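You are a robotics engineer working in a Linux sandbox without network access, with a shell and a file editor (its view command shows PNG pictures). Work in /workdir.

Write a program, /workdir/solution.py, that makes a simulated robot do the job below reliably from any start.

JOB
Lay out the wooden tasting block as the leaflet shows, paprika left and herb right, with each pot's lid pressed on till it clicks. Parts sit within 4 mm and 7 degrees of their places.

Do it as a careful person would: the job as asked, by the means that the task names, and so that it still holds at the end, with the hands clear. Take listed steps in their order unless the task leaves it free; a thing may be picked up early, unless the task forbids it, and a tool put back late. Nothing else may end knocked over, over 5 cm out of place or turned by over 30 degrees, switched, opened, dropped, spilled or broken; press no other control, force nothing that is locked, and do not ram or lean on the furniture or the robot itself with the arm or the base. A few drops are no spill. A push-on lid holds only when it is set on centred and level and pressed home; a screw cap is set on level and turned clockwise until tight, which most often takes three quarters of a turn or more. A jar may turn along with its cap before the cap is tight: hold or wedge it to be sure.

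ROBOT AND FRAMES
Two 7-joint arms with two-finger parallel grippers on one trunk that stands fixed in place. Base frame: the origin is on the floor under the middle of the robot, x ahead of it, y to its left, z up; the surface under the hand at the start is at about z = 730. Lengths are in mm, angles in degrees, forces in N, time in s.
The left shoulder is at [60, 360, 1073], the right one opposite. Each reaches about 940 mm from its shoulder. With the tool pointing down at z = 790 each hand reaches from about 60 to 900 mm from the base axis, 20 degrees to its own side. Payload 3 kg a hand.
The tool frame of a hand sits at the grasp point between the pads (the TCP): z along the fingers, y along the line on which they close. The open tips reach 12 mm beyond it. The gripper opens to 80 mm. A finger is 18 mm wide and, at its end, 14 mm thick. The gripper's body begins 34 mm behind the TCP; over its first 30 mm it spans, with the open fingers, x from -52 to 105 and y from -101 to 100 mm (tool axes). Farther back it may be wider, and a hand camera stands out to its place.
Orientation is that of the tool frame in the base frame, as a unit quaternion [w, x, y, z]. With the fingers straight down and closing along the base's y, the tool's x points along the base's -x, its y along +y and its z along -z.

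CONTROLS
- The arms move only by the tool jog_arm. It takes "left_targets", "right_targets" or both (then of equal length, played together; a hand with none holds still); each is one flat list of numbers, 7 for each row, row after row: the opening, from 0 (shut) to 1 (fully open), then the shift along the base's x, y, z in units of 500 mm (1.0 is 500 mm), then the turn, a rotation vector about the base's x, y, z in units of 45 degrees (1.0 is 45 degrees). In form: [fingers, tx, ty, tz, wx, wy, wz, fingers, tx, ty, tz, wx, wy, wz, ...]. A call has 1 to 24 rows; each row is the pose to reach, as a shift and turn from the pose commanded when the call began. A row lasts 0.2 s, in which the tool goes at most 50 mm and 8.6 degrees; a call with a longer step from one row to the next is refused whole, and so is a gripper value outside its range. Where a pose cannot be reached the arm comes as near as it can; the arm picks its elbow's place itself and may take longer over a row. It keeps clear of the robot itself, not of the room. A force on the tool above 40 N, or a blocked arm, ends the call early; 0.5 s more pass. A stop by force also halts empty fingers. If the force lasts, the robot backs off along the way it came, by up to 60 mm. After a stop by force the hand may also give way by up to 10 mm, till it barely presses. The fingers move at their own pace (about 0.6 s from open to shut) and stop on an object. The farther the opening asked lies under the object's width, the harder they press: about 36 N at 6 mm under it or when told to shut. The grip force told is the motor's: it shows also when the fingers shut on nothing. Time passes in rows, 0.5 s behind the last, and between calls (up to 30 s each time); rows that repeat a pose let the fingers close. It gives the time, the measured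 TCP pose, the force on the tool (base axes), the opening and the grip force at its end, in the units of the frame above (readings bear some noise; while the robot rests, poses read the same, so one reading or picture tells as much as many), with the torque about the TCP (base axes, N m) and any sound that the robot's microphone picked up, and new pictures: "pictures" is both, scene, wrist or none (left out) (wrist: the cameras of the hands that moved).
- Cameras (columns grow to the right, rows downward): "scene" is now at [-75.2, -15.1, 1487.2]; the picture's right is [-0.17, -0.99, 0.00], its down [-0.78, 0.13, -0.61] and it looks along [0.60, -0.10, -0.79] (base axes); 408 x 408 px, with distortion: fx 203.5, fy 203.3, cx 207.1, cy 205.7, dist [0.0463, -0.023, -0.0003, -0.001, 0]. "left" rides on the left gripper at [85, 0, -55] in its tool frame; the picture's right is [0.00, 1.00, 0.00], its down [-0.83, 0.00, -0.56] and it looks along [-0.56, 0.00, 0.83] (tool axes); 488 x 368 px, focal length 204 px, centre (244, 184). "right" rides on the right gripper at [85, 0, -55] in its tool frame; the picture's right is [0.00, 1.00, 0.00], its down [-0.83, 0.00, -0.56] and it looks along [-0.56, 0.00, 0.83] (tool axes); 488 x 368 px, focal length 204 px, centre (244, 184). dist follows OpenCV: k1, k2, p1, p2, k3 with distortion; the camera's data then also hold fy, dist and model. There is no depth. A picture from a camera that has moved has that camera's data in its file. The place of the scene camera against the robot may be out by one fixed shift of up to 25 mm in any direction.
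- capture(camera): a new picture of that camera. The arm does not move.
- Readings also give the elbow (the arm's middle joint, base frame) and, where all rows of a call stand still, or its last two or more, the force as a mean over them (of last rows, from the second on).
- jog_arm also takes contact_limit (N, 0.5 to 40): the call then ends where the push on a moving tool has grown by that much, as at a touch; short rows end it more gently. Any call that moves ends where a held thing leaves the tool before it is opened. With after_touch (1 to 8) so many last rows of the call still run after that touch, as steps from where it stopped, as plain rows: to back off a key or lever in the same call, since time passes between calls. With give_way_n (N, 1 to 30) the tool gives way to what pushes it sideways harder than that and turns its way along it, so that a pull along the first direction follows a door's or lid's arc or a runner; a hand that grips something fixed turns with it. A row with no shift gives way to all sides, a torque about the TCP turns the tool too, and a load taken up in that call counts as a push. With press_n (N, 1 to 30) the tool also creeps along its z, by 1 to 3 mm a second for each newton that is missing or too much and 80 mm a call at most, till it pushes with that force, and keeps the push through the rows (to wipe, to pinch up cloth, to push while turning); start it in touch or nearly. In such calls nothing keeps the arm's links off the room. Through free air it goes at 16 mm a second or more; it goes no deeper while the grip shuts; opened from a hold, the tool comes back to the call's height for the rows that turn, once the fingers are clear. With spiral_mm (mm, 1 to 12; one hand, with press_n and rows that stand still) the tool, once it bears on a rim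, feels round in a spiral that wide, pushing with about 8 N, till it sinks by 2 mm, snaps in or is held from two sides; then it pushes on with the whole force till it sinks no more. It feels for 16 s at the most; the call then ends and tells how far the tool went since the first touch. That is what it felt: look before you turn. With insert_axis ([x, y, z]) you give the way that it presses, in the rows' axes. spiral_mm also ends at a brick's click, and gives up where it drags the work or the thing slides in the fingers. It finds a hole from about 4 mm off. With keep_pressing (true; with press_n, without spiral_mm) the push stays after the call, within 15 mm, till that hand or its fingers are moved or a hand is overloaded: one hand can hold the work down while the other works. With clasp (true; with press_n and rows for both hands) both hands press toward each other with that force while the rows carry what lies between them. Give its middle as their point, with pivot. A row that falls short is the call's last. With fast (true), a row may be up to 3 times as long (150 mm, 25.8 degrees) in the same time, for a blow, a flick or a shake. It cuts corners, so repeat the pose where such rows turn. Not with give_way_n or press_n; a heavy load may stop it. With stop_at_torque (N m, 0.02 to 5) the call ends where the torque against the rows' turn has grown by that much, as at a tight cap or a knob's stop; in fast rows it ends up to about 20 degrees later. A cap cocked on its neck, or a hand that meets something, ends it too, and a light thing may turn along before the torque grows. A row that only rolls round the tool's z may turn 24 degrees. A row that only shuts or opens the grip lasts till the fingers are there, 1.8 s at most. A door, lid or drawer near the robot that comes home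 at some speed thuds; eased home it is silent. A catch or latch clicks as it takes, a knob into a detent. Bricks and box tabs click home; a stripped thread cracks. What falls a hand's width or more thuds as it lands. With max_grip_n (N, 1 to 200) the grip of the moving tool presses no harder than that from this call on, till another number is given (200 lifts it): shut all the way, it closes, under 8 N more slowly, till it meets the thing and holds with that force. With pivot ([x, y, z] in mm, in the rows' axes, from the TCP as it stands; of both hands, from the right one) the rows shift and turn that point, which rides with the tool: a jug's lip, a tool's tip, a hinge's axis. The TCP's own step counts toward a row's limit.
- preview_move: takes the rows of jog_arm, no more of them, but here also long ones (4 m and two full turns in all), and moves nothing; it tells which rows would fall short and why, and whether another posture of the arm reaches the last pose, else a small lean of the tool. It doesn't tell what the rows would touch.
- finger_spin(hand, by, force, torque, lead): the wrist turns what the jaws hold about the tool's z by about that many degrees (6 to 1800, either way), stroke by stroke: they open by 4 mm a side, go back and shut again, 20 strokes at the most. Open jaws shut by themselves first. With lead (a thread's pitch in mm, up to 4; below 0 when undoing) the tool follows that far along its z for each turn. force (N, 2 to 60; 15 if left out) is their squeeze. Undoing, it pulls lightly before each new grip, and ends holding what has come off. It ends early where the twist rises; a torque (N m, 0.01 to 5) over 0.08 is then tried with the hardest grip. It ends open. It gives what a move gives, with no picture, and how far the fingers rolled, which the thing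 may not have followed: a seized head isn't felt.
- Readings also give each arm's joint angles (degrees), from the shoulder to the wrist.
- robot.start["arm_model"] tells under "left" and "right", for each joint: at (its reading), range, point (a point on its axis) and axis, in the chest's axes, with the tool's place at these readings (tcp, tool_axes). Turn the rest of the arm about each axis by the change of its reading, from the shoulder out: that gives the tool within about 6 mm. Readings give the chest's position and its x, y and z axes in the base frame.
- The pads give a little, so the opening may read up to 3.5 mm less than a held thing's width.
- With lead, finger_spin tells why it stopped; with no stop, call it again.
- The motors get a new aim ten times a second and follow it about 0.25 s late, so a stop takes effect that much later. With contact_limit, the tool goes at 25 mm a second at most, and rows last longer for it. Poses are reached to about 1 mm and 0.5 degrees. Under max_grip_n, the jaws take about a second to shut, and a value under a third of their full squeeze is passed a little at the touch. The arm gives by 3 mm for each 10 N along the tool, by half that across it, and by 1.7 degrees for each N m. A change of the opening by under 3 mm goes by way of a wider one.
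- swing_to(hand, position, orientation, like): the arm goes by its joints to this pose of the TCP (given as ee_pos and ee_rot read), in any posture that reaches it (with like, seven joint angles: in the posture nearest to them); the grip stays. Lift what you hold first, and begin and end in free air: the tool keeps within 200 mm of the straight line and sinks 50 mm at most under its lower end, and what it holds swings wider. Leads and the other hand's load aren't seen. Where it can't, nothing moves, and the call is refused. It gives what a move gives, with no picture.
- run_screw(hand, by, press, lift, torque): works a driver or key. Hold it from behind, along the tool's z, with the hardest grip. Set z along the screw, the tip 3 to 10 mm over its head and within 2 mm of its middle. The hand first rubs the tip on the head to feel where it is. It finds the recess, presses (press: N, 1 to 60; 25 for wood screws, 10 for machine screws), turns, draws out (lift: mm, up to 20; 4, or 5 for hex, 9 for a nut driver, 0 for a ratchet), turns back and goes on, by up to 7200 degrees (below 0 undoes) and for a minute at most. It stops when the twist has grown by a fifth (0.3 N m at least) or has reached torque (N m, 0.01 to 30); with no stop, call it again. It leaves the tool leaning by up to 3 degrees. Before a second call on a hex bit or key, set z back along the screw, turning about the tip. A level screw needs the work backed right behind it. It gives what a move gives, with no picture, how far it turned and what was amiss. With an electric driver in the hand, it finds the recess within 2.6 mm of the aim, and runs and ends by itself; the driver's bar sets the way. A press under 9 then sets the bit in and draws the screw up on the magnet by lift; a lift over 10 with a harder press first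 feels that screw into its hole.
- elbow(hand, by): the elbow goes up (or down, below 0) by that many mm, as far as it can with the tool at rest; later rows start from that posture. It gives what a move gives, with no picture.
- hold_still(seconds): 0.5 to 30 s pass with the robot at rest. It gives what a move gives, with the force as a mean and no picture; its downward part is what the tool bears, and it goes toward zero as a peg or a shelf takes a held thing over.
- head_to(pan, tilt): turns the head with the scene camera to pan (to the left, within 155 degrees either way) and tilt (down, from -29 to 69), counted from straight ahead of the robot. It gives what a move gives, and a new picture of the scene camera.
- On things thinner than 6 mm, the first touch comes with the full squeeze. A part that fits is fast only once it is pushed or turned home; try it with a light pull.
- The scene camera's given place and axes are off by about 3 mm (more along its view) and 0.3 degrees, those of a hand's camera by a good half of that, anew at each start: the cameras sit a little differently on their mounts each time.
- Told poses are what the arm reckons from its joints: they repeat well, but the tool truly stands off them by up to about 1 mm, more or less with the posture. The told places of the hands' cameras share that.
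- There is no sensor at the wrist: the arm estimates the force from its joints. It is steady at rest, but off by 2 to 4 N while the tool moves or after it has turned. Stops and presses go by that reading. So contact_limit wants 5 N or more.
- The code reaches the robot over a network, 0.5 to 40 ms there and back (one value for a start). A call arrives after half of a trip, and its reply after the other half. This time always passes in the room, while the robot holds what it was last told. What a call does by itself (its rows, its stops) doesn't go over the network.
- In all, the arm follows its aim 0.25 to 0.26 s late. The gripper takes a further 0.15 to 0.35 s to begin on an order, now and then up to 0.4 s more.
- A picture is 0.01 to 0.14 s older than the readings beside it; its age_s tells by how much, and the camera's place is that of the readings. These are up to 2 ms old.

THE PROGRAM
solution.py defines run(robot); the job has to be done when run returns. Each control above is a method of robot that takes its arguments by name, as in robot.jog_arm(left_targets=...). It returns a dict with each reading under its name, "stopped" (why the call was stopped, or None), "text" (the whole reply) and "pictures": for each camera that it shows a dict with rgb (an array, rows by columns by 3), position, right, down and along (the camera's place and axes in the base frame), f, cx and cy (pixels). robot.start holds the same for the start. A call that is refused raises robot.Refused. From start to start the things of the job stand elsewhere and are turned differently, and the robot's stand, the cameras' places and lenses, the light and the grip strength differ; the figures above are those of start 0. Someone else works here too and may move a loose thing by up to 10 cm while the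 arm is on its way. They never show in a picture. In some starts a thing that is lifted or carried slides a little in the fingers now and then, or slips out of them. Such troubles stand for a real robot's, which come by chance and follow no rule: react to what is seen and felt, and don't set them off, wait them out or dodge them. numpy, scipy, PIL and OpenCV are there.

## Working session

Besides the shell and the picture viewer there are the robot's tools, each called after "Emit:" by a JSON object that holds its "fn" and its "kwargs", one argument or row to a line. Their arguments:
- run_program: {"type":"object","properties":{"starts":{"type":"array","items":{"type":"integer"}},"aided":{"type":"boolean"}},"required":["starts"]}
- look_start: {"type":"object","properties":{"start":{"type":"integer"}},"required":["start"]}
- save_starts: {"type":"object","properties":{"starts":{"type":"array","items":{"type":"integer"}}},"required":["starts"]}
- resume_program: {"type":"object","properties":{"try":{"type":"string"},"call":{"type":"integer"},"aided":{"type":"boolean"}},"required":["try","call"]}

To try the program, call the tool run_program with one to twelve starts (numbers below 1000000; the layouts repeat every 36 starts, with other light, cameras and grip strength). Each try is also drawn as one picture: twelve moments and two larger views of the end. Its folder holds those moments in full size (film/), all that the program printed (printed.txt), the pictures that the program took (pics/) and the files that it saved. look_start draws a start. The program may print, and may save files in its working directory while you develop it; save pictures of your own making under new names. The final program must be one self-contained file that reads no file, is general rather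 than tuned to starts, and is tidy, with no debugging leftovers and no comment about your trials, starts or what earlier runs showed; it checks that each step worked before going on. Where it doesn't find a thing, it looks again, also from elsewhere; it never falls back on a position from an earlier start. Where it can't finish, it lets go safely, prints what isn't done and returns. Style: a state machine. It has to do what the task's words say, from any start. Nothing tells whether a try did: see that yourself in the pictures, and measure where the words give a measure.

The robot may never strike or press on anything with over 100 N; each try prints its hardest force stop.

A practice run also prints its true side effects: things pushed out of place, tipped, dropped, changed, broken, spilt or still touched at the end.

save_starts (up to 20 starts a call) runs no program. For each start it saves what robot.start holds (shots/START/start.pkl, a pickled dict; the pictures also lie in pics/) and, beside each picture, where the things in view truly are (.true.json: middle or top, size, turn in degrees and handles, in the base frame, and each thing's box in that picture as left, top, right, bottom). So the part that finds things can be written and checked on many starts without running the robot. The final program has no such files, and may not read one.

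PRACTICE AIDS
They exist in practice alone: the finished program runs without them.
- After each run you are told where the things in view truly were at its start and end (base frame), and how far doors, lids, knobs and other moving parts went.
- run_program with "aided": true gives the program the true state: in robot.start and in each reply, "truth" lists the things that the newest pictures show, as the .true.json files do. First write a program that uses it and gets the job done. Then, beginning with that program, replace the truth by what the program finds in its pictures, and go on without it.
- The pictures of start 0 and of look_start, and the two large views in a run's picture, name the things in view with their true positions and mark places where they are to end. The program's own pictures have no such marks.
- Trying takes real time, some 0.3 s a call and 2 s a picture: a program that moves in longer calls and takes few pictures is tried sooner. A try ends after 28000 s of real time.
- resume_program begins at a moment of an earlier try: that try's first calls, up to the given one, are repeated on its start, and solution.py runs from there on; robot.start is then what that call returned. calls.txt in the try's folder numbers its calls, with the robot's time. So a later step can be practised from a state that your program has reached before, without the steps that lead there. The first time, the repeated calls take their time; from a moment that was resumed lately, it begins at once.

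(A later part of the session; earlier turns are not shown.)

Emit:
{"fn": "run_program", "kwargs": {
  "starts": [341,342,343,344,345,346,347,348,349,350,351,395]
}}

```text
start 341: the program ran to its end; ended at 1160 s after 725 calls; force stops 0; side effects: none; picture: runs/051_start341/film.png
truly, at the start (base frame, mm): tasting block middle [723.0, -134.0, 752.0], turned 83.0 degrees; paprika cracker middle [619.0, -307.0, 777.0], turned -90.0 degrees; paprika cracker middle [621.0, 165.0, 777.0], turned -90.0 degrees; paprika cracker middle [619.0, -363.0, 777.0], turned -90.0 degrees; paprika dip pot middle [779.0, 76.0, 759.0], turned -46.0 degrees; tasting spoon middle [603.0, 60.0, 785.0], turned -90.0 degrees; paprika sign middle [637.0, -408.0, 776.0], turned -90.0 degrees; herb cracker middle [621.0, 193.0, 777.0], turned -90.0 degrees; herb cracker middle [619.0, -335.0, 777.0], turned -90.0 degrees; herb cracker middle [621.0, 137.0, 777.0], turned -90.0 degrees; herb dip pot middle [748.0, -393.0, 759.0], turned 28.0 degrees; tasting spoon middle [601.0, -440.0, 785.0], turned -90.0 degrees; herb sign middle [639.0, 92.0, 776.0], turned -90.0 degrees; orange pot lid middle [829.0, -440.0, 746.0], turned 30.0 degrees; green pot lid middle [798.0, 160.0, 746.0], turned -32.0 degrees; slotted holder middle [619.0, -374.0, 750.0], turned -90.0 degrees
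truly, at the end (base frame, mm): tasting block middle [723.0, -134.0, 752.0], turned 83.0 degrees; paprika cracker middle [685.0, -152.0, 779.0], turned 83.0 degrees; paprika cracker middle [678.0, -203.0, 779.0], turned 83.0 degrees; paprika cracker middle [682.0, -178.0, 779.0], turned 83.0 degrees; paprika dip pot middle [754.0, -184.0, 765.0], turned 72.0 degrees; tasting spoon middle [774.0, -36.0, 787.0], turned 82.0 degrees; paprika sign middle [674.0, -237.0, 778.0], turned 82.0 degrees; herb cracker middle [694.0, -82.0, 779.0], turned 83.0 degrees; herb cracker middle [494.0, -48.0, 731.0], turned -149.0 degrees; herb cracker middle [690.0, -108.0, 779.0], turned 82.0 degrees; herb dip pot middle [766.0, -94.0, 765.0], turned 36.0 degrees; tasting spoon middle [747.0, -242.0, 787.0], turned 83.0 degrees; herb sign middle [702.0, -22.0, 778.0], turned 83.0 degrees; orange pot lid middle [754.0, -184.0, 783.0], turned 35.0 degrees; green pot lid middle [766.0, -94.0, 783.0], turned -49.0 degrees; slotted holder middle [619.0, -373.0, 750.0], turned -90.0 degrees
CARRY: the right arm was stopped: stopped (right hand): the held thing left the tool; the commanded pose is now the measured one
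INSERT: the herb cracker did not go in
INSERT: the herb cracker did not go in
GRASP: the fingers did not close on the herb cracker
GRASP: the fingers did not close on the herb cracker
GRASP: the fingers did not close on the herb cracker
GRASP: the fingers did not close on the herb cracker
Not done: 1 x herb cracker

start 342: the program ran to its end; ended at 578 s after 415 calls; force stops 0; side effects: none; picture: runs/051_start342/film.png
truly, at the start (base frame, mm): tasting block middle [657.0, -40.0, 752.0], turned 178.0 degrees; paprika cracker middle [614.0, -286.0, 777.0], turned -90.0 degrees; paprika cracker middle [617.0, 186.0, 777.0], turned -90.0 degrees; paprika cracker middle [614.0, -342.0, 777.0], turned -90.0 degrees; paprika dip pot middle [835.0, 159.0, 759.0], turned 50.0 degrees; tasting spoon middle [598.0, 80.0, 785.0], turned -90.0 degrees; paprika sign middle [631.0, -387.0, 776.0], turned -90.0 degrees; herb cracker middle [617.0, 214.0, 777.0], turned -90.0 degrees; herb cracker middle [614.0, -314.0, 777.0], turned -90.0 degrees; herb cracker middle [616.0, 158.0, 777.0], turned -90.0 degrees; herb dip pot middle [769.0, -188.0, 759.0], turned -132.0 degrees; tasting spoon middle [595.0, -420.0, 785.0], turned -90.0 degrees; herb sign middle [634.0, 113.0, 776.0], turned -90.0 degrees; orange pot lid middle [756.0, -385.0, 746.0], turned -108.0 degrees; green pot lid middle [742.0, 186.0, 746.0], turned -90.0 degrees; slotted holder middle [616.0, 147.0, 750.0], turned -90.0 degrees
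truly, at the end (base frame, mm): tasting block middle [658.0, -40.0, 752.0], turned 178.0 degrees; paprika cracker middle [730.0, -78.0, 779.0], turned 178.0 degrees; paprika cracker middle [677.0, -75.0, 779.0], turned 177.0 degrees; paprika cracker middle [704.0, -77.0, 779.0], turned 177.0 degrees; paprika dip pot middle [704.0, -4.0, 765.0], turned -25.0 degrees; tasting spoon middle [763.0, -6.0, 787.0], turned 177.0 degrees; paprika sign middle [764.0, -79.0, 778.0], turned 178.0 degrees; herb cracker middle [633.0, -74.0, 779.0], turned 178.0 degrees; herb cracker middle [582.0, -72.0, 779.0], turned 178.0 degrees; herb cracker middle [607.0, -72.0, 779.0], turned 178.0 degrees; herb dip pot middle [613.0, -1.0, 765.0], turned -8.0 degrees; herb sign middle [549.0, -71.0, 778.0], turned 178.0 degrees; orange pot lid middle [704.0, -4.0, 783.0], turned -32.0 degrees; green pot lid middle [613.0, -1.0, 783.0], turned 174.0 degrees; slotted holder middle [614.0, -353.0, 750.0], turned -90.0 degrees; red cloth middle [689.0, -614.0, 735.0], its own corners [[824.0, -544.0, 731.0], [817.0, -689.0, 731.0], [567.0, -715.0, 731.0], [559.0, -578.0, 731.0]], 56% lying open
Done: every part is in its place, and both lids clicked.

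start 343: the program ran to its end; ended at 658 s after 464 calls; force stops 0; side effects: none; picture: runs/051_start343/film.png
truly, at the start (base frame, mm): tasting block middle [645.0, -212.0, 752.0], turned -112.0 degrees; paprika cracker middle [675.0, -393.0, 777.0], turned -90.0 degrees; paprika cracker middle [675.0, 79.0, 777.0], turned -90.0 degrees; paprika cracker middle [675.0, -449.0, 777.0], turned -90.0 degrees; paprika dip pot middle [812.0, -111.0, 759.0], turned 8.0 degrees; tasting spoon middle [657.0, -27.0, 785.0], turned -90.0 degrees; paprika sign middle [693.0, -494.0, 776.0], turned -90.0 degrees; herb cracker middle [675.0, 107.0, 777.0], turned -90.0 degrees; herb cracker middle [675.0, -421.0, 777.0], turned -90.0 degrees; herb cracker middle [675.0, 51.0, 777.0], turned -90.0 degrees; herb dip pot middle [833.0, -417.0, 759.0], turned 59.0 degrees; tasting spoon middle [657.0, -527.0, 785.0], turned -90.0 degrees; herb sign middle [693.0, 6.0, 776.0], turned -90.0 degrees; orange pot lid middle [791.0, -553.0, 746.0], turned 7.0 degrees; green pot lid middle [841.0, 65.0, 746.0], turned 150.0 degrees; slotted holder middle [675.0, 40.0, 750.0], turned -90.0 degrees
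truly, at the end (base frame, mm): tasting block middle [645.0, -212.0, 752.0], turned -113.0 degrees; paprika cracker middle [685.0, -205.0, 779.0], turned -113.0 degrees; paprika cracker middle [705.0, -157.0, 779.0], turned -113.0 degrees; paprika cracker middle [695.0, -181.0, 779.0], turned -113.0 degrees; paprika dip pot middle [627.0, -155.0, 765.0], turned 9.0 degrees; tasting spoon middle [651.0, -102.0, 787.0], turned -113.0 degrees; paprika sign middle [719.0, -126.0, 778.0], turned -113.0 degrees; herb cracker middle [668.0, -245.0, 779.0], turned -113.0 degrees; herb cracker middle [659.0, -270.0, 779.0], turned -113.0 degrees; herb cracker middle [648.0, -293.0, 779.0], turned -113.0 degrees; herb dip pot middle [592.0, -238.0, 765.0], turned 56.0 degrees; tasting spoon middle [569.0, -292.0, 787.0], turned -113.0 degrees; herb sign middle [635.0, -326.0, 778.0], turned -113.0 degrees; orange pot lid middle [627.0, -155.0, 783.0], turned 11.0 degrees; green pot lid middle [592.0, -238.0, 783.0], turned 138.0 degrees; slotted holder middle [675.0, -460.0, 750.0], turned -90.0 degrees
CARRY: the right arm was stopped: stopped (right hand): the held thing left the tool; the commanded pose is now the measured one
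Done: every part is in its place, and both lids clicked.

start 344: the program ran to its end; ended at 1013 s after 607 calls; force stops 0; side effects: none; picture: runs/051_start344/film.png
truly, at the start (base frame, mm): tasting block middle [666.0, -93.0, 752.0], turned 174.0 degrees; paprika cracker middle [725.0, -243.0, 777.0], turned -90.0 degrees; paprika cracker middle [725.0, 229.0, 777.0], turned -90.0 degrees; paprika cracker middle [725.0, -299.0, 777.0], turned -90.0 degrees; paprika dip pot middle [811.0, 109.0, 759.0], turned -148.0 degrees; tasting spoon middle [707.0, 123.0, 785.0], turned -90.0 degrees; paprika sign middle [743.0, -344.0, 776.0], turned -90.0 degrees; herb cracker middle [725.0, 257.0, 777.0], turned -90.0 degrees; herb cracker middle [725.0, -271.0, 777.0], turned -90.0 degrees; herb cracker middle [725.0, 201.0, 777.0], turned -90.0 degrees; herb dip pot middle [838.0, -377.0, 759.0], turned 104.0 degrees; tasting spoon middle [707.0, -377.0, 785.0], turned -90.0 degrees; herb sign middle [743.0, 156.0, 776.0], turned -90.0 degrees; orange pot lid middle [940.0, -393.0, 746.0], turned 33.0 degrees; green pot lid middle [822.0, 194.0, 746.0], turned -157.0 degrees; slotted holder middle [725.0, -310.0, 750.0], turned -90.0 degrees
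truly, at the end (base frame, mm): tasting block middle [666.0, -92.0, 752.0], turned 174.0 degrees; paprika cracker middle [683.0, -130.0, 779.0], turned 174.0 degrees; paprika cracker middle [737.0, -134.0, 779.0], turned 174.0 degrees; paprika cracker middle [710.0, -132.0, 779.0], turned 174.0 degrees; paprika dip pot middle [715.0, -58.0, 765.0], turned 151.0 degrees; tasting spoon middle [565.0, -43.0, 787.0], turned 174.0 degrees; paprika sign middle [769.0, -137.0, 778.0], turned 174.0 degrees; herb cracker middle [640.0, -124.0, 779.0], turned 175.0 degrees; herb cracker middle [588.0, -121.0, 779.0], turned 175.0 degrees; herb cracker middle [615.0, -121.0, 779.0], turned 174.0 degrees; herb dip pot middle [625.0, -49.0, 765.0], turned -165.0 degrees; tasting spoon middle [772.0, -64.0, 787.0], turned 174.0 degrees; herb sign middle [642.0, -7.0, 753.0], turned -154.0 degrees; orange pot lid middle [715.0, -58.0, 783.0], turned 28.0 degrees; green pot lid middle [625.0, -49.0, 783.0], turned 132.0 degrees; slotted holder middle [724.0, -310.0, 750.0], turned -90.0 degrees
CARRY: the left arm was stopped: stopped (left hand): the held thing left the tool; the commanded pose is now the measured one
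Not done: 1 x herb sign

start 345: the program ran to its end; ended at 728 s after 509 calls; force stops 0; side effects: none; picture: runs/051_start345/film.png
truly, at the start (base frame, mm): tasting block middle [655.0, -210.0, 752.0], turned -90.0 degrees; paprika cracker middle [625.0, -393.0, 777.0], turned -90.0 degrees; paprika cracker middle [625.0, 79.0, 777.0], turned -90.0 degrees; paprika cracker middle [625.0, -449.0, 777.0], turned -90.0 degrees; paprika dip pot middle [719.0, 60.0, 759.0], turned -54.0 degrees; tasting spoon middle [607.0, -27.0, 785.0], turned -90.0 degrees; paprika sign middle [643.0, -494.0, 776.0], turned -90.0 degrees; herb cracker middle [625.0, 107.0, 777.0], turned -90.0 degrees; herb cracker middle [625.0, -421.0, 777.0], turned -90.0 degrees; herb cracker middle [625.0, 51.0, 777.0], turned -90.0 degrees; herb dip pot middle [776.0, -341.0, 759.0], turned -165.0 degrees; tasting spoon middle [607.0, -527.0, 785.0], turned -90.0 degrees; herb sign middle [643.0, 6.0, 776.0], turned -90.0 degrees; orange pot lid middle [729.0, -442.0, 746.0], turned -77.0 degrees; green pot lid middle [770.0, 144.0, 746.0], turned -90.0 degrees; slotted holder middle [625.0, 40.0, 750.0], turned -90.0 degrees
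truly, at the end (base frame, mm): tasting block middle [655.0, -210.0, 752.0], turned -90.0 degrees; paprika cracker middle [691.0, -188.0, 779.0], turned -89.0 degrees; paprika cracker middle [690.0, -136.0, 779.0], turned -90.0 degrees; paprika cracker middle [690.0, -161.0, 779.0], turned -90.0 degrees; paprika dip pot middle [617.0, -165.0, 765.0], turned 154.0 degrees; tasting spoon middle [618.0, -106.0, 787.0], turned -90.0 degrees; paprika sign middle [690.0, -102.0, 778.0], turned -90.0 degrees; herb cracker middle [690.0, -231.0, 779.0], turned -90.0 degrees; herb cracker middle [691.0, -256.0, 780.0], turned -90.0 degrees; herb cracker middle [690.0, -283.0, 779.0], turned -90.0 degrees; herb dip pot middle [618.0, -255.0, 765.0], turned -171.0 degrees; tasting spoon middle [617.0, -314.0, 787.0], turned -90.0 degrees; herb sign middle [690.0, -318.0, 778.0], turned -90.0 degrees; orange pot lid middle [617.0, -165.0, 783.0], turned -67.0 degrees; green pot lid middle [618.0, -255.0, 783.0], turned -93.0 degrees; slotted holder middle [625.0, -460.0, 750.0], turned -90.0 degrees
GRASP: the right hand was stopped: stopped in row 6 (right hand): the held thing left the tool; the commanded pose is now the measured one
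CARRY: the paprika cracker slipped out
Done: every part is in its place, and both lids clicked.

start 346: the program ran to its end; ended at 641 s after 439 calls; force stops 0; side effects: none; picture: runs/051_start346/film.png
truly, at the start (base frame, mm): tasting block middle [626.0, -242.0, 752.0], turned 19.0 degrees; paprika cracker middle [675.0, -393.0, 777.0], turned -90.0 degrees; paprika cracker middle [675.0, 79.0, 777.0], turned -90.0 degrees; paprika cracker middle [675.0, -449.0, 777.0], turned -90.0 degrees; paprika dip pot middle [760.0, 21.0, 759.0], turned -157.0 degrees; tasting spoon middle [657.0, -27.0, 785.0], turned -90.0 degrees; paprika sign middle [693.0, -494.0, 776.0], turned -90.0 degrees; herb cracker middle [675.0, 107.0, 777.0], turned -90.0 degrees; herb cracker middle [675.0, -421.0, 777.0], turned -90.0 degrees; herb cracker middle [675.0, 51.0, 777.0], turned -90.0 degrees; herb dip pot middle [859.0, -416.0, 759.0], turned 171.0 degrees; tasting spoon middle [657.0, -527.0, 785.0], turned -90.0 degrees; herb sign middle [693.0, 6.0, 776.0], turned -90.0 degrees; orange pot lid middle [808.0, -556.0, 746.0], turned 25.0 degrees; green pot lid middle [824.0, 102.0, 746.0], turned -132.0 degrees; slotted holder middle [675.0, -460.0, 750.0], turned -90.0 degrees
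truly, at the end (base frame, mm): tasting block middle [626.0, -242.0, 752.0], turned 19.0 degrees; paprika cracker middle [594.0, -218.0, 779.0], turned 19.0 degrees; paprika cracker middle [546.0, -234.0, 779.0], turned 18.0 degrees; paprika cracker middle [571.0, -226.0, 779.0], turned 19.0 degrees; paprika dip pot middle [597.0, -293.0, 765.0], turned -72.0 degrees; tasting spoon middle [737.0, -246.0, 787.0], turned 19.0 degrees; paprika sign middle [512.0, -245.0, 778.0], turned 19.0 degrees; herb cracker middle [636.0, -203.0, 779.0], turned 18.0 degrees; herb cracker middle [661.0, -195.0, 779.0], turned 19.0 degrees; herb cracker middle [685.0, -186.0, 779.0], turned 19.0 degrees; herb dip pot middle [680.0, -265.0, 765.0], turned -86.0 degrees; tasting spoon middle [540.0, -313.0, 787.0], turned 18.0 degrees; herb sign middle [717.0, -175.0, 778.0], turned 19.0 degrees; orange pot lid middle [597.0, -293.0, 783.0], turned 122.0 degrees; green pot lid middle [680.0, -265.0, 783.0], turned 124.0 degrees; slotted holder middle [675.0, -460.0, 750.0], turned -90.0 degrees
Done: every part is in its place, and both lids clicked.

start 347: the program ran to its end; ended at 560 s after 407 calls; force stops 0; side effects: none; picture: runs/051_start347/film.png
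truly, at the start (base frame, mm): tasting block middle [557.0, -124.0, 752.0], turned -18.0 degrees; paprika cracker middle [573.0, -329.0, 777.0], turned -89.0 degrees; paprika cracker middle [567.0, 143.0, 777.0], turned -89.0 degrees; paprika cracker middle [574.0, -385.0, 777.0], turned -89.0 degrees; paprika dip pot middle [733.0, 86.0, 759.0], turned 73.0 degrees; tasting spoon middle [551.0, 37.0, 785.0], turned -89.0 degrees; paprika sign middle [592.0, -429.0, 776.0], turned -89.0 degrees; herb cracker middle [567.0, 171.0, 777.0], turned -89.0 degrees; herb cracker middle [573.0, -357.0, 777.0], turned -89.0 degrees; herb cracker middle [568.0, 115.0, 777.0], turned -89.0 degrees; herb dip pot middle [755.0, -355.0, 759.0], turned -15.0 degrees; tasting spoon middle [556.0, -463.0, 785.0], turned -89.0 degrees; herb sign middle [586.0, 71.0, 776.0], turned -89.0 degrees; orange pot lid middle [694.0, -497.0, 746.0], turned -163.0 degrees; green pot lid middle [762.0, 188.0, 746.0], turned 83.0 degrees; slotted holder middle [568.0, 104.0, 750.0], turned -89.0 degrees
truly, at the end (base frame, mm): tasting block middle [558.0, -124.0, 752.0], turned -18.0 degrees; paprika cracker middle [547.0, -84.0, 779.0], turned -18.0 degrees; paprika cracker middle [498.0, -69.0, 779.0], turned -18.0 degrees; paprika cracker middle [522.0, -76.0, 779.0], turned -18.0 degrees; paprika dip pot middle [502.0, -147.0, 765.0], turned -13.0 degrees; tasting spoon middle [446.0, -128.0, 787.0], turned -18.0 degrees; paprika sign middle [465.0, -58.0, 778.0], turned -18.0 degrees; herb cracker middle [589.0, -97.0, 779.0], turned -18.0 degrees; herb cracker middle [614.0, -106.0, 779.0], turned -18.0 degrees; herb cracker middle [639.0, -113.0, 779.0], turned -18.0 degrees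; herb dip pot middle [588.0, -175.0, 765.0], turned -101.0 degrees; tasting spoon middle [645.0, -192.0, 787.0], turned -18.0 degrees; herb sign middle [670.0, -124.0, 778.0], turned -18.0 degrees; orange pot lid middle [502.0, -147.0, 783.0], turned -94.0 degrees; green pot lid middle [588.0, -175.0, 783.0], turned 7.0 degrees; slotted holder middle [574.0, -396.0, 750.0], turned -89.0 degrees
Done: every part is in its place, and both lids clicked.

start 348: the program ran to its end; ended at 695 s after 501 calls; force stops 0; side effects: none; picture: runs/051_start348/film.png
truly, at the start (base frame, mm): tasting block middle [555.0, -155.0, 752.0], turned 5.0 degrees; paprika cracker middle [625.0, -343.0, 777.0], turned -90.0 degrees; paprika cracker middle [625.0, 129.0, 777.0], turned -90.0 degrees; paprika cracker middle [625.0, -399.0, 777.0], turned -90.0 degrees; paprika dip pot middle [742.0, -60.0, 759.0], turned -64.0 degrees; tasting spoon middle [607.0, 23.0, 785.0], turned -90.0 degrees; paprika sign middle [643.0, -444.0, 776.0], turned -90.0 degrees; herb cracker middle [625.0, 157.0, 777.0], turned -90.0 degrees; herb cracker middle [625.0, -371.0, 777.0], turned -90.0 degrees; herb cracker middle [625.0, 101.0, 777.0], turned -90.0 degrees; herb dip pot middle [715.0, -339.0, 759.0], turned -13.0 degrees; tasting spoon middle [607.0, -477.0, 785.0], turned -90.0 degrees; herb sign middle [643.0, 56.0, 776.0], turned -90.0 degrees; orange pot lid middle [805.0, -389.0, 746.0], turned -152.0 degrees; green pot lid middle [737.0, 79.0, 746.0], turned 85.0 degrees; slotted holder middle [625.0, 90.0, 750.0], turned -90.0 degrees
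truly, at the end (base frame, mm): tasting block middle [556.0, -155.0, 752.0], turned 5.0 degrees; paprika cracker middle [531.0, -123.0, 779.0], turned 5.0 degrees; paprika cracker middle [480.0, -128.0, 779.0], turned 5.0 degrees; paprika cracker middle [506.0, -126.0, 779.0], turned 5.0 degrees; paprika dip pot middle [515.0, -197.0, 765.0], turned -157.0 degrees; tasting spoon middle [455.0, -202.0, 787.0], turned 5.0 degrees; paprika sign middle [445.0, -130.0, 778.0], turned 6.0 degrees; herb cracker middle [575.0, -119.0, 779.0], turned 5.0 degrees; herb cracker middle [601.0, -116.0, 779.0], turned 5.0 degrees; herb cracker middle [627.0, -114.0, 779.0], turned 5.0 degrees; herb dip pot middle [605.0, -189.0, 765.0], turned -87.0 degrees; tasting spoon middle [663.0, -184.0, 787.0], turned 5.0 degrees; herb sign middle [660.0, -110.0, 778.0], turned 5.0 degrees; orange pot lid middle [515.0, -197.0, 783.0], turned -69.0 degrees; green pot lid middle [605.0, -189.0, 783.0], turned 47.0 degrees; slotted holder middle [625.0, -410.0, 750.0], turned -90.0 degrees
Done: every part is in its place, and both lids clicked.

start 349: the program ran to its end; ended at 644 s after 473 calls; force stops 0; side effects: none; picture: runs/051_start349/film.png
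truly, at the start (base frame, mm): tasting block middle [573.0, -72.0, 752.0], turned -3.0 degrees; paprika cracker middle [573.0, -309.0, 777.0], turned -89.0 degrees; paprika cracker middle [568.0, 163.0, 777.0], turned -89.0 degrees; paprika cracker middle [573.0, -365.0, 777.0], turned -89.0 degrees; paprika dip pot middle [760.0, 178.0, 759.0], turned -71.0 degrees; tasting spoon middle [551.0, 57.0, 785.0], turned -89.0 degrees; paprika sign middle [592.0, -409.0, 776.0], turned -89.0 degrees; herb cracker middle [568.0, 191.0, 777.0], turned -89.0 degrees; herb cracker middle [573.0, -337.0, 777.0], turned -89.0 degrees; herb cracker middle [569.0, 135.0, 777.0], turned -89.0 degrees; herb dip pot middle [758.0, -292.0, 759.0], turned -16.0 degrees; tasting spoon middle [556.0, -443.0, 785.0], turned -89.0 degrees; herb sign middle [587.0, 91.0, 776.0], turned -89.0 degrees; orange pot lid middle [781.0, -412.0, 746.0], turned 142.0 degrees; green pot lid middle [669.0, 244.0, 744.0], turned 37.0 degrees; slotted holder middle [574.0, -376.0, 750.0], turned -89.0 degrees
truly, at the end (base frame, mm): tasting block middle [573.0, -72.0, 752.0], turned -3.0 degrees; paprika cracker middle [553.0, -35.0, 779.0], turned -4.0 degrees; paprika cracker middle [501.0, -33.0, 779.0], turned -4.0 degrees; paprika cracker middle [529.0, -33.0, 780.0], turned -3.0 degrees; paprika dip pot middle [526.0, -106.0, 765.0], turned -148.0 degrees; tasting spoon middle [467.0, -104.0, 787.0], turned -3.0 degrees; paprika sign middle [468.0, -30.0, 778.0], turned -3.0 degrees; herb cracker middle [596.0, -38.0, 779.0], turned -3.0 degrees; herb cracker middle [624.0, -39.0, 779.0], turned -3.0 degrees; herb cracker middle [649.0, -41.0, 779.0], turned -3.0 degrees; herb dip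 pot middle [616.0, -111.0, 765.0], turned -101.0 degrees; tasting spoon middle [675.0, -116.0, 787.0], turned -3.0 degrees; orange pot lid middle [526.0, -106.0, 783.0], turned -140.0 degrees; green pot lid middle [616.0, -111.0, 783.0], turned 62.0 degrees; slotted holder middle [574.0, -375.0, 750.0], turned -89.0 degrees; red cloth middle [640.0, -614.0, 735.0], its own corners [[775.0, -543.0, 731.0], [768.0, -689.0, 731.0], [517.0, -714.0, 731.0], [510.0, -578.0, 731.0]], 56% lying open
Done: every part is in its place, and both lids clicked.

start 350: the program ran to its end; ended at 716 s after 505 calls; force stops 0; side effects: none; picture: runs/051_start350/film.png
truly, at the start (base frame, mm): tasting block middle [720.0, -172.0, 752.0], turned -92.0 degrees; paprika cracker middle [702.0, -366.0, 777.0], turned -92.0 degrees; paprika cracker middle [716.0, 106.0, 777.0], turned -92.0 degrees; paprika cracker middle [701.0, -422.0, 777.0], turned -92.0 degrees; paprika dip pot middle [879.0, -2.0, 759.0], turned -97.0 degrees; tasting spoon middle [695.0, 1.0, 785.0], turned -92.0 degrees; paprika sign middle [717.0, -467.0, 776.0], turned -92.0 degrees; herb cracker middle [717.0, 134.0, 777.0], turned -92.0 degrees; herb cracker middle [701.0, -394.0, 777.0], turned -92.0 degrees; herb cracker middle [715.0, 78.0, 777.0], turned -92.0 degrees; herb dip pot middle [884.0, -261.0, 759.0], turned -83.0 degrees; tasting spoon middle [680.0, -499.0, 785.0], turned -92.0 degrees; herb sign middle [732.0, 33.0, 776.0], turned -92.0 degrees; orange pot lid middle [897.0, -459.0, 746.0], turned -87.0 degrees; green pot lid middle [832.0, 176.0, 746.0], turned 68.0 degrees; slotted holder middle [715.0, 67.0, 750.0], turned -92.0 degrees
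truly, at the end (base frame, mm): tasting block middle [720.0, -172.0, 752.0], turned -92.0 degrees; paprika cracker middle [757.0, -151.0, 779.0], turned -92.0 degrees; paprika cracker middle [757.0, -100.0, 779.0], turned -92.0 degrees; paprika cracker middle [757.0, -124.0, 779.0], turned -92.0 degrees; paprika dip pot middle [682.0, -126.0, 765.0], turned -93.0 degrees; tasting spoon middle [685.0, -68.0, 787.0], turned -92.0 degrees; paprika sign middle [758.0, -66.0, 778.0], turned -92.0 degrees; herb cracker middle [752.0, -247.0, 779.0], turned -92.0 degrees; herb cracker middle [754.0, -195.0, 779.0], turned -92.0 degrees; herb cracker middle [753.0, -221.0, 779.0], turned -92.0 degrees; herb dip pot middle [681.0, -216.0, 765.0], turned -93.0 degrees; tasting spoon middle [678.0, -276.0, 787.0], turned -92.0 degrees; herb sign middle [751.0, -282.0, 778.0], turned -92.0 degrees; orange pot lid middle [682.0, -126.0, 783.0], turned -60.0 degrees; green pot lid middle [681.0, -216.0, 783.0], turned 109.0 degrees; slotted holder middle [700.0, -433.0, 750.0], turned -92.0 degrees
Done: every part is in its place, and both lids clicked.

start 351: the program ran to its end; ended at 606 s after 432 calls; force stops 0; side effects: none; picture: runs/051_start351/film.png
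truly, at the start (base frame, mm): tasting block middle [562.0, -197.0, 752.0], turned 35.0 degrees; paprika cracker middle [575.0, -393.0, 777.0], turned -90.0 degrees; paprika cracker middle [575.0, 79.0, 777.0], turned -90.0 degrees; paprika cracker middle [575.0, -449.0, 777.0], turned -90.0 degrees; paprika dip pot middle [792.0, 55.0, 759.0], turned 103.0 degrees; tasting spoon middle [557.0, -27.0, 785.0], turned -90.0 degrees; paprika sign middle [593.0, -494.0, 776.0], turned -90.0 degrees; herb cracker middle [575.0, 107.0, 777.0], turned -90.0 degrees; herb cracker middle [575.0, -421.0, 777.0], turned -90.0 degrees; herb cracker middle [575.0, 51.0, 777.0], turned -90.0 degrees; herb dip pot middle [677.0, -375.0, 759.0], turned -90.0 degrees; tasting spoon middle [557.0, -527.0, 785.0], turned -90.0 degrees; herb sign middle [593.0, 6.0, 776.0], turned -90.0 degrees; orange pot lid middle [772.0, -547.0, 746.0], turned 41.0 degrees; green pot lid middle [676.0, 100.0, 746.0], turned 2.0 degrees; slotted holder middle [575.0, 40.0, 750.0], turned -90.0 degrees
truly, at the end (base frame, mm): tasting block middle [562.0, -197.0, 752.0], turned 35.0 degrees; paprika cracker middle [524.0, -182.0, 779.0], turned 36.0 degrees; paprika cracker middle [482.0, -212.0, 779.0], turned 36.0 degrees; paprika cracker middle [503.0, -197.0, 779.0], turned 35.0 degrees; paprika dip pot middle [547.0, -255.0, 765.0], turned 74.0 degrees; tasting spoon middle [669.0, -168.0, 787.0], turned 35.0 degrees; paprika sign middle [454.0, -231.0, 778.0], turned 35.0 degrees; herb cracker middle [560.0, -156.0, 779.0], turned 36.0 degrees; herb cracker middle [581.0, -141.0, 779.0], turned 36.0 degrees; herb cracker middle [602.0, -126.0, 779.0], turned 35.0 degrees; herb dip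 pot middle [620.0, -203.0, 765.0], turned -131.0 degrees; tasting spoon middle [499.0, -288.0, 787.0], turned 36.0 degrees; herb sign middle [630.0, -105.0, 778.0], turned 35.0 degrees; orange pot lid middle [547.0, -255.0, 783.0], turned 8.0 degrees; green pot lid middle [620.0, -203.0, 783.0], turned 71.0 degrees; slotted holder middle [575.0, -460.0, 750.0], turned -90.0 degrees
Done: every part is in its place, and both lids clicked.

start 395: the program ran to its end; ended at 849 s after 572 calls; force stops 0; side effects: none; picture: runs/051_start395/film.png
truly, at the start (base frame, mm): tasting block middle [486.0, -46.0, 752.0], turned -175.0 degrees; paprika cracker middle [541.0, -276.0, 777.0], turned -93.0 degrees; paprika cracker middle [566.0, 195.0, 777.0], turned -93.0 degrees; paprika cracker middle [538.0, -332.0, 777.0], turned -93.0 degrees; paprika dip pot middle [692.0, 66.0, 759.0], turned -114.0 degrees; tasting spoon middle [542.0, 90.0, 785.0], turned -93.0 degrees; paprika sign middle [553.0, -378.0, 776.0], turned -93.0 degrees; herb cracker middle [568.0, 223.0, 777.0], turned -93.0 degrees; herb cracker middle [539.0, -304.0, 777.0], turned -93.0 degrees; herb cracker middle [565.0, 167.0, 777.0], turned -93.0 degrees; herb dip pot middle [733.0, -245.0, 759.0], turned 6.0 degrees; tasting spoon middle [515.0, -409.0, 785.0], turned -93.0 degrees; herb sign middle [580.0, 121.0, 776.0], turned -93.0 degrees; orange pot lid middle [743.0, -332.0, 746.0], turned 5.0 degrees; green pot lid middle [666.0, 161.0, 746.0], turned 146.0 degrees; slotted holder middle [564.0, 156.0, 750.0], turned -93.0 degrees
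truly, at the end (base frame, mm): tasting block middle [487.0, -46.0, 752.0], turned -175.0 degrees; paprika cracker middle [564.0, -75.0, 779.0], turned -175.0 degrees; paprika cracker middle [511.0, -80.0, 779.0], turned -175.0 degrees; paprika cracker middle [538.0, -76.0, 779.0], turned -175.0 degrees; tasting spoon middle [587.0, 1.0, 787.0], turned -174.0 degrees; paprika sign middle [597.0, -72.0, 778.0], turned -174.0 degrees; herb cracker middle [469.0, -83.0, 779.0], turned -175.0 degrees; herb cracker middle [443.0, -85.0, 779.0], turned -175.0 degrees; herb cracker middle [416.0, -87.0, 779.0], turned -175.0 degrees; orange pot lid middle [529.0, -5.0, 783.0], turned 91.0 degrees; green pot lid middle [439.0, -13.0, 783.0], turned 105.0 degrees; slotted holder middle [537.0, -343.0, 750.0], turned -93.0 degrees; red cloth middle [640.0, -614.0, 735.0], its own corners [[775.0, -543.0, 731.0], [768.0, -689.0, 731.0], [517.0, -714.0, 731.0], [510.0, -578.0, 731.0]], 56% lying open; cream cloth middle [657.0, 400.0, 739.0], its own corners [[534.0, 305.0, 731.0], [541.0, 456.0, 731.0], [779.0, 501.0, 731.0], [778.0, 340.0, 731.0]], 43% lying open; slotted holder middle [564.0, 156.0, 750.0], turned -93.0 degrees
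CARRY: the right arm was stopped: stopped (right hand): the held thing left the tool; the commanded pose is now the measured one
Done: every part is in its place, and both lids clicked.
```

```bash
cd /workdir && ls runs/051_start341 runs/051_start344 && ls runs/051_start341/pics | wc -l && ls runs/051_start344/pics | wc -l && cat tmp/gv.py && cat tmp/lastv.py
```

```text
runs/051_start341:
calls.txt
film
film.png
pics
printed.txt
solution.py

runs/051_start344:
calls.txt
film
film.png
pics
printed.txt
solution.py
274
252
import sys
from PIL import Image, ImageDraw
run=sys.argv[1]; nc=int(sys.argv[2]); sc=float(sys.argv[3]); names=sys.argv[4:]
import glob
w,h=int(488*sc),int(368*sc)
W=Image.new('RGB',(w*nc,h*((len(names)+nc-1)//nc)))
for i,n in enumerate(names):
    f=glob.glob(f'/workdir/runs/{run}/pics/{int(n):03d}_*.png')[0]
    im=Image.open(f).convert('RGB').rotate(180).resize((w,h),Image.BICUBIC)
    ImageDraw.Draw(im).text((4,4),f.split('/')[-1],fill=(255,255,0))
    W.paste(im,(w*(i%nc),h*(i//nc)))
W.save('/workdir/tmp/v.png')
import sys,glob,re
from PIL import Image, ImageDraw
run=sys.argv[1]; starts=sys.argv[2].split(','); n=int(sys.argv[3])
W=Image.new('RGB',(488*n,368*len(starts)))
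for i,s in enumerate(starts):
    fs=sorted(glob.glob(f'runs/{run}_start{s}/pics/*.png'),key=lambda f:int(re.findall(r'/(\d+)_[a-z]+\.png',f)[0]))
    fs=[f for f in fs if 'scene' not in f][-n:]
    for j,f in enumerate(fs):
        im=Image.open(f).convert('RGB').rotate(180)
        ImageDraw.Draw(im).text((4,4),s+' '+f.split('/')[-1],fill=(255,255,0))
        W.paste(im,(488*j,368*i))
W.save('tmp/lastv.png')
```

View /workdir/runs/051_start344/film.png

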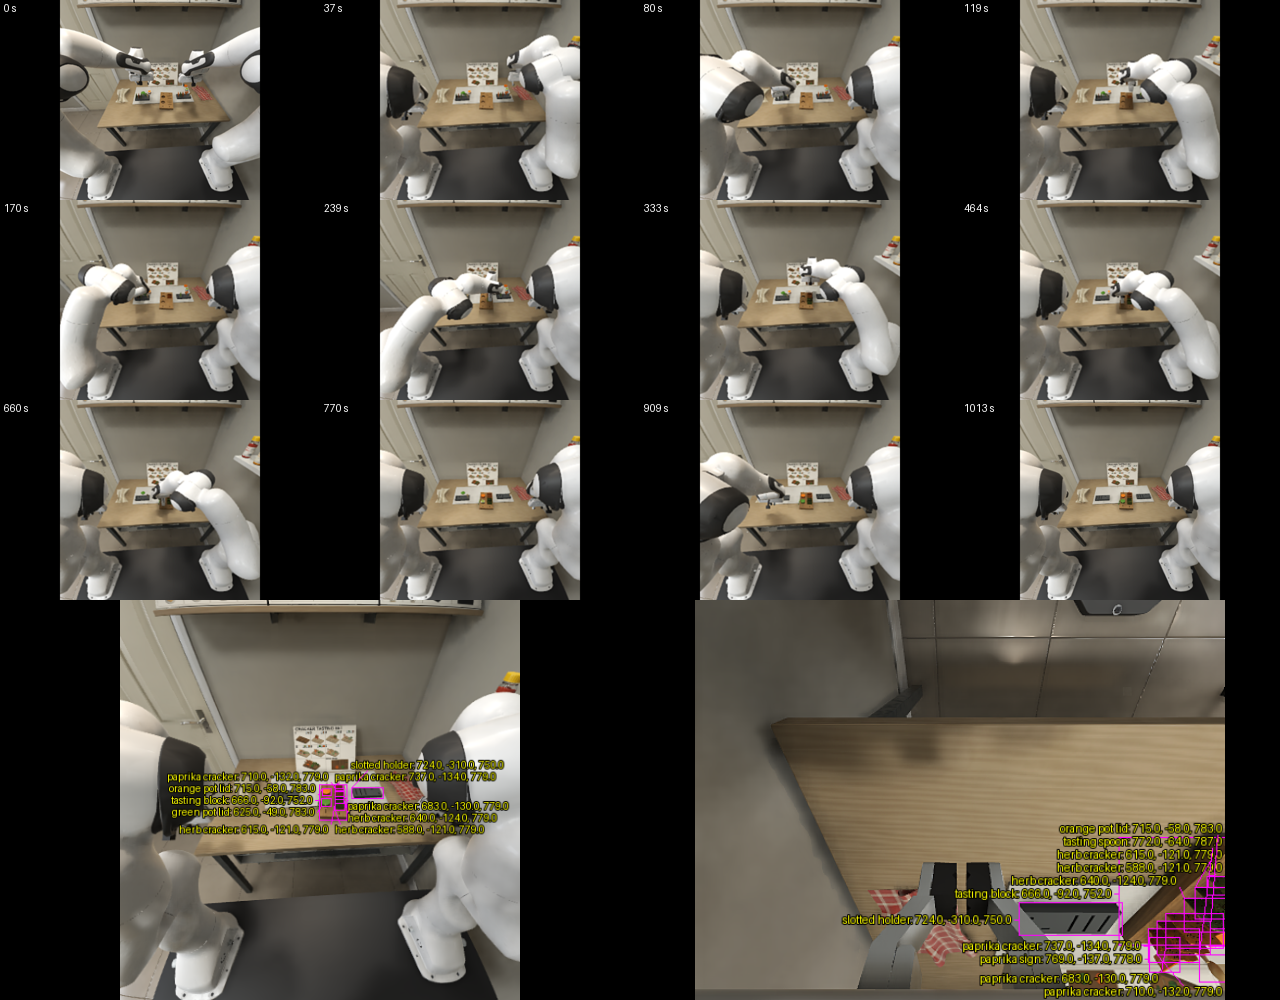

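View /workdir/runs/051_start341/film.png

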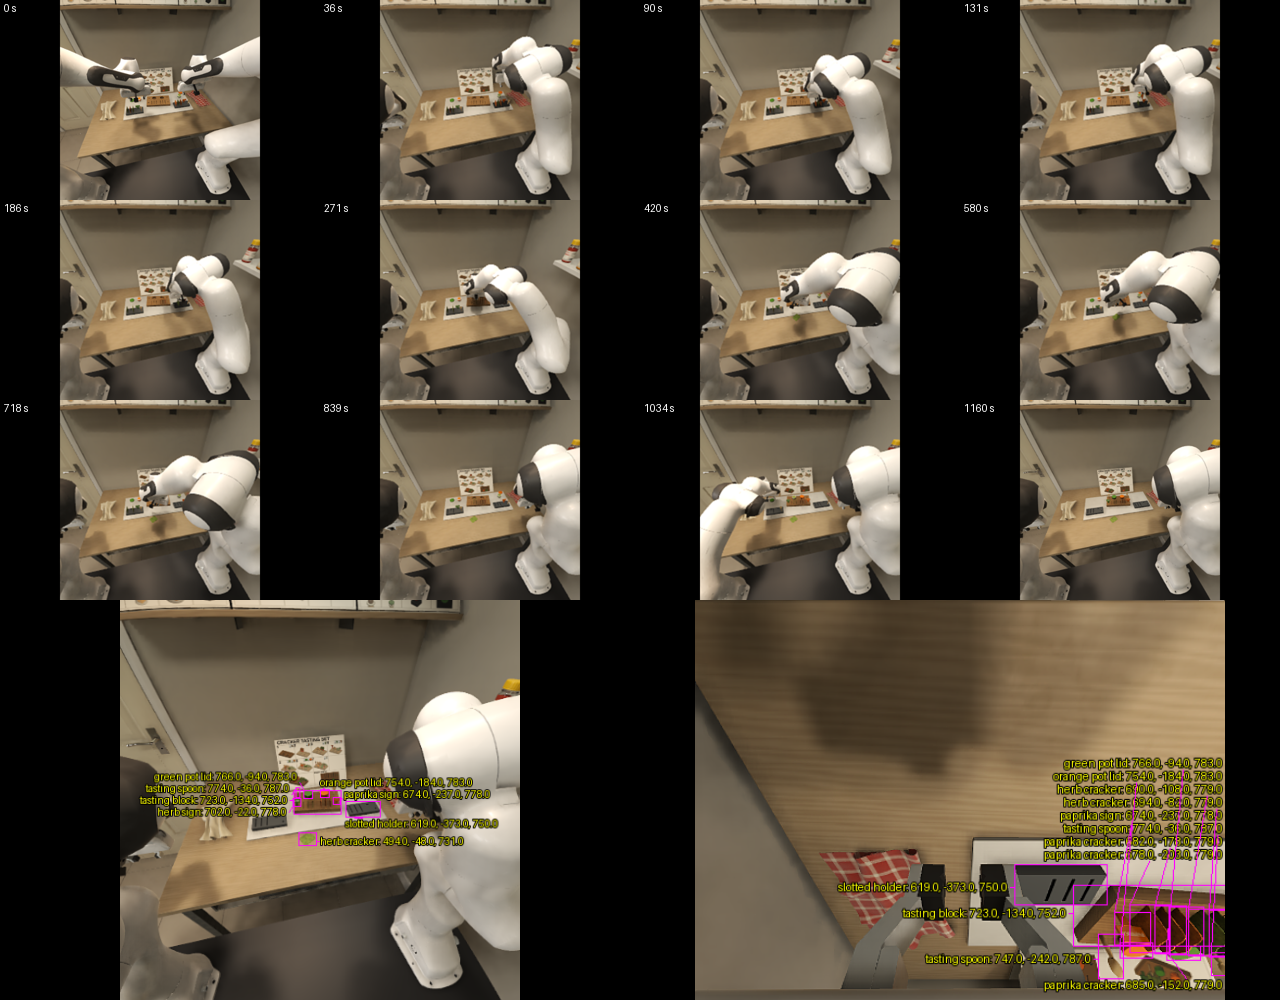

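```bash
cd /workdir && head -c 1500 runs/051_start344/calls.txt; echo; grep -n -i "stopp\|left the" runs/051_start344/calls.txt | cut -c1-220 | head -60
```

```text
1 1.3 s jog_arm
2 3.3 s swing_to
3 6.4 s swing_to
4 8.7 s swing_to
5 9.7 s swing_to
6 10.7 s hold_still
7 11.4 s jog_arm
8 13.4 s swing_to
9 15.9 s swing_to
10 19.0 s swing_to
11 20.0 s swing_to
12 21.0 s hold_still
13 23.5 s swing_to
14 24.6 s swing_to
15 25.6 s hold_still
16 25.6 s capture
17 28.2 s swing_to
18 29.5 s swing_to
19 30.5 s hold_still
20 32.7 s swing_to
21 34.1 s swing_to
22 35.2 s hold_still
23 35.2 s capture
24 36.5 s swing_to
25 37.6 s hold_still
26 37.6 s capture
27 42.4 s swing_to
28 43.4 s hold_still
29 43.5 s capture
30 45.7 s swing_to
31 46.8 s hold_still
32 46.8 s capture
33 49.1 s swing_to
34 50.1 s hold_still
35 50.1 s capture
36 53.0 s swing_to
37 54.8 s swing_to
38 55.8 s hold_still
39 57.7 s swing_to
40 59.6 s swing_to
41 61.0 s swing_to
42 62.0 s hold_still
43 62.0 s capture
44 64.3 s swing_to
45 65.3 s hold_still
46 65.4 s capture
47 67.6 s swing_to
48 68.7 s hold_still
49 68.7 s capture
50 80.0 s swing_to
51 82.2 s swing_to
52 83.3 s swing_to
53 84.3 s hold_still
54 86.6 s jog_arm
55 89.2 s swing_to
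56 90.6 s swing_to
57 91.6 s hold_still
58 91.6 s capture
59 93.4 s jog_arm
60 93.4 s capture
61 94.6 s jog_arm
62 97.0 s jog_arm
63 98.1 s jog_arm
64 99.7 s jog_arm
65 101.4 s jog_arm
66 104.6 s swing_to
67 105.6 s hold_still
68 105.6 s capture
69 107.5 s jog_arm
70 107.5 s capture
71 108.5 s jog_arm
72 112.9 s jog_arm
73 114.0 s jog_arm
74 115.7 s jog_arm
75 115.8 s capture
76 117.4 s jog_arm
77 119.1 s jog_arm
78 122.4 s swing_to
79 123.4 s hold_
```

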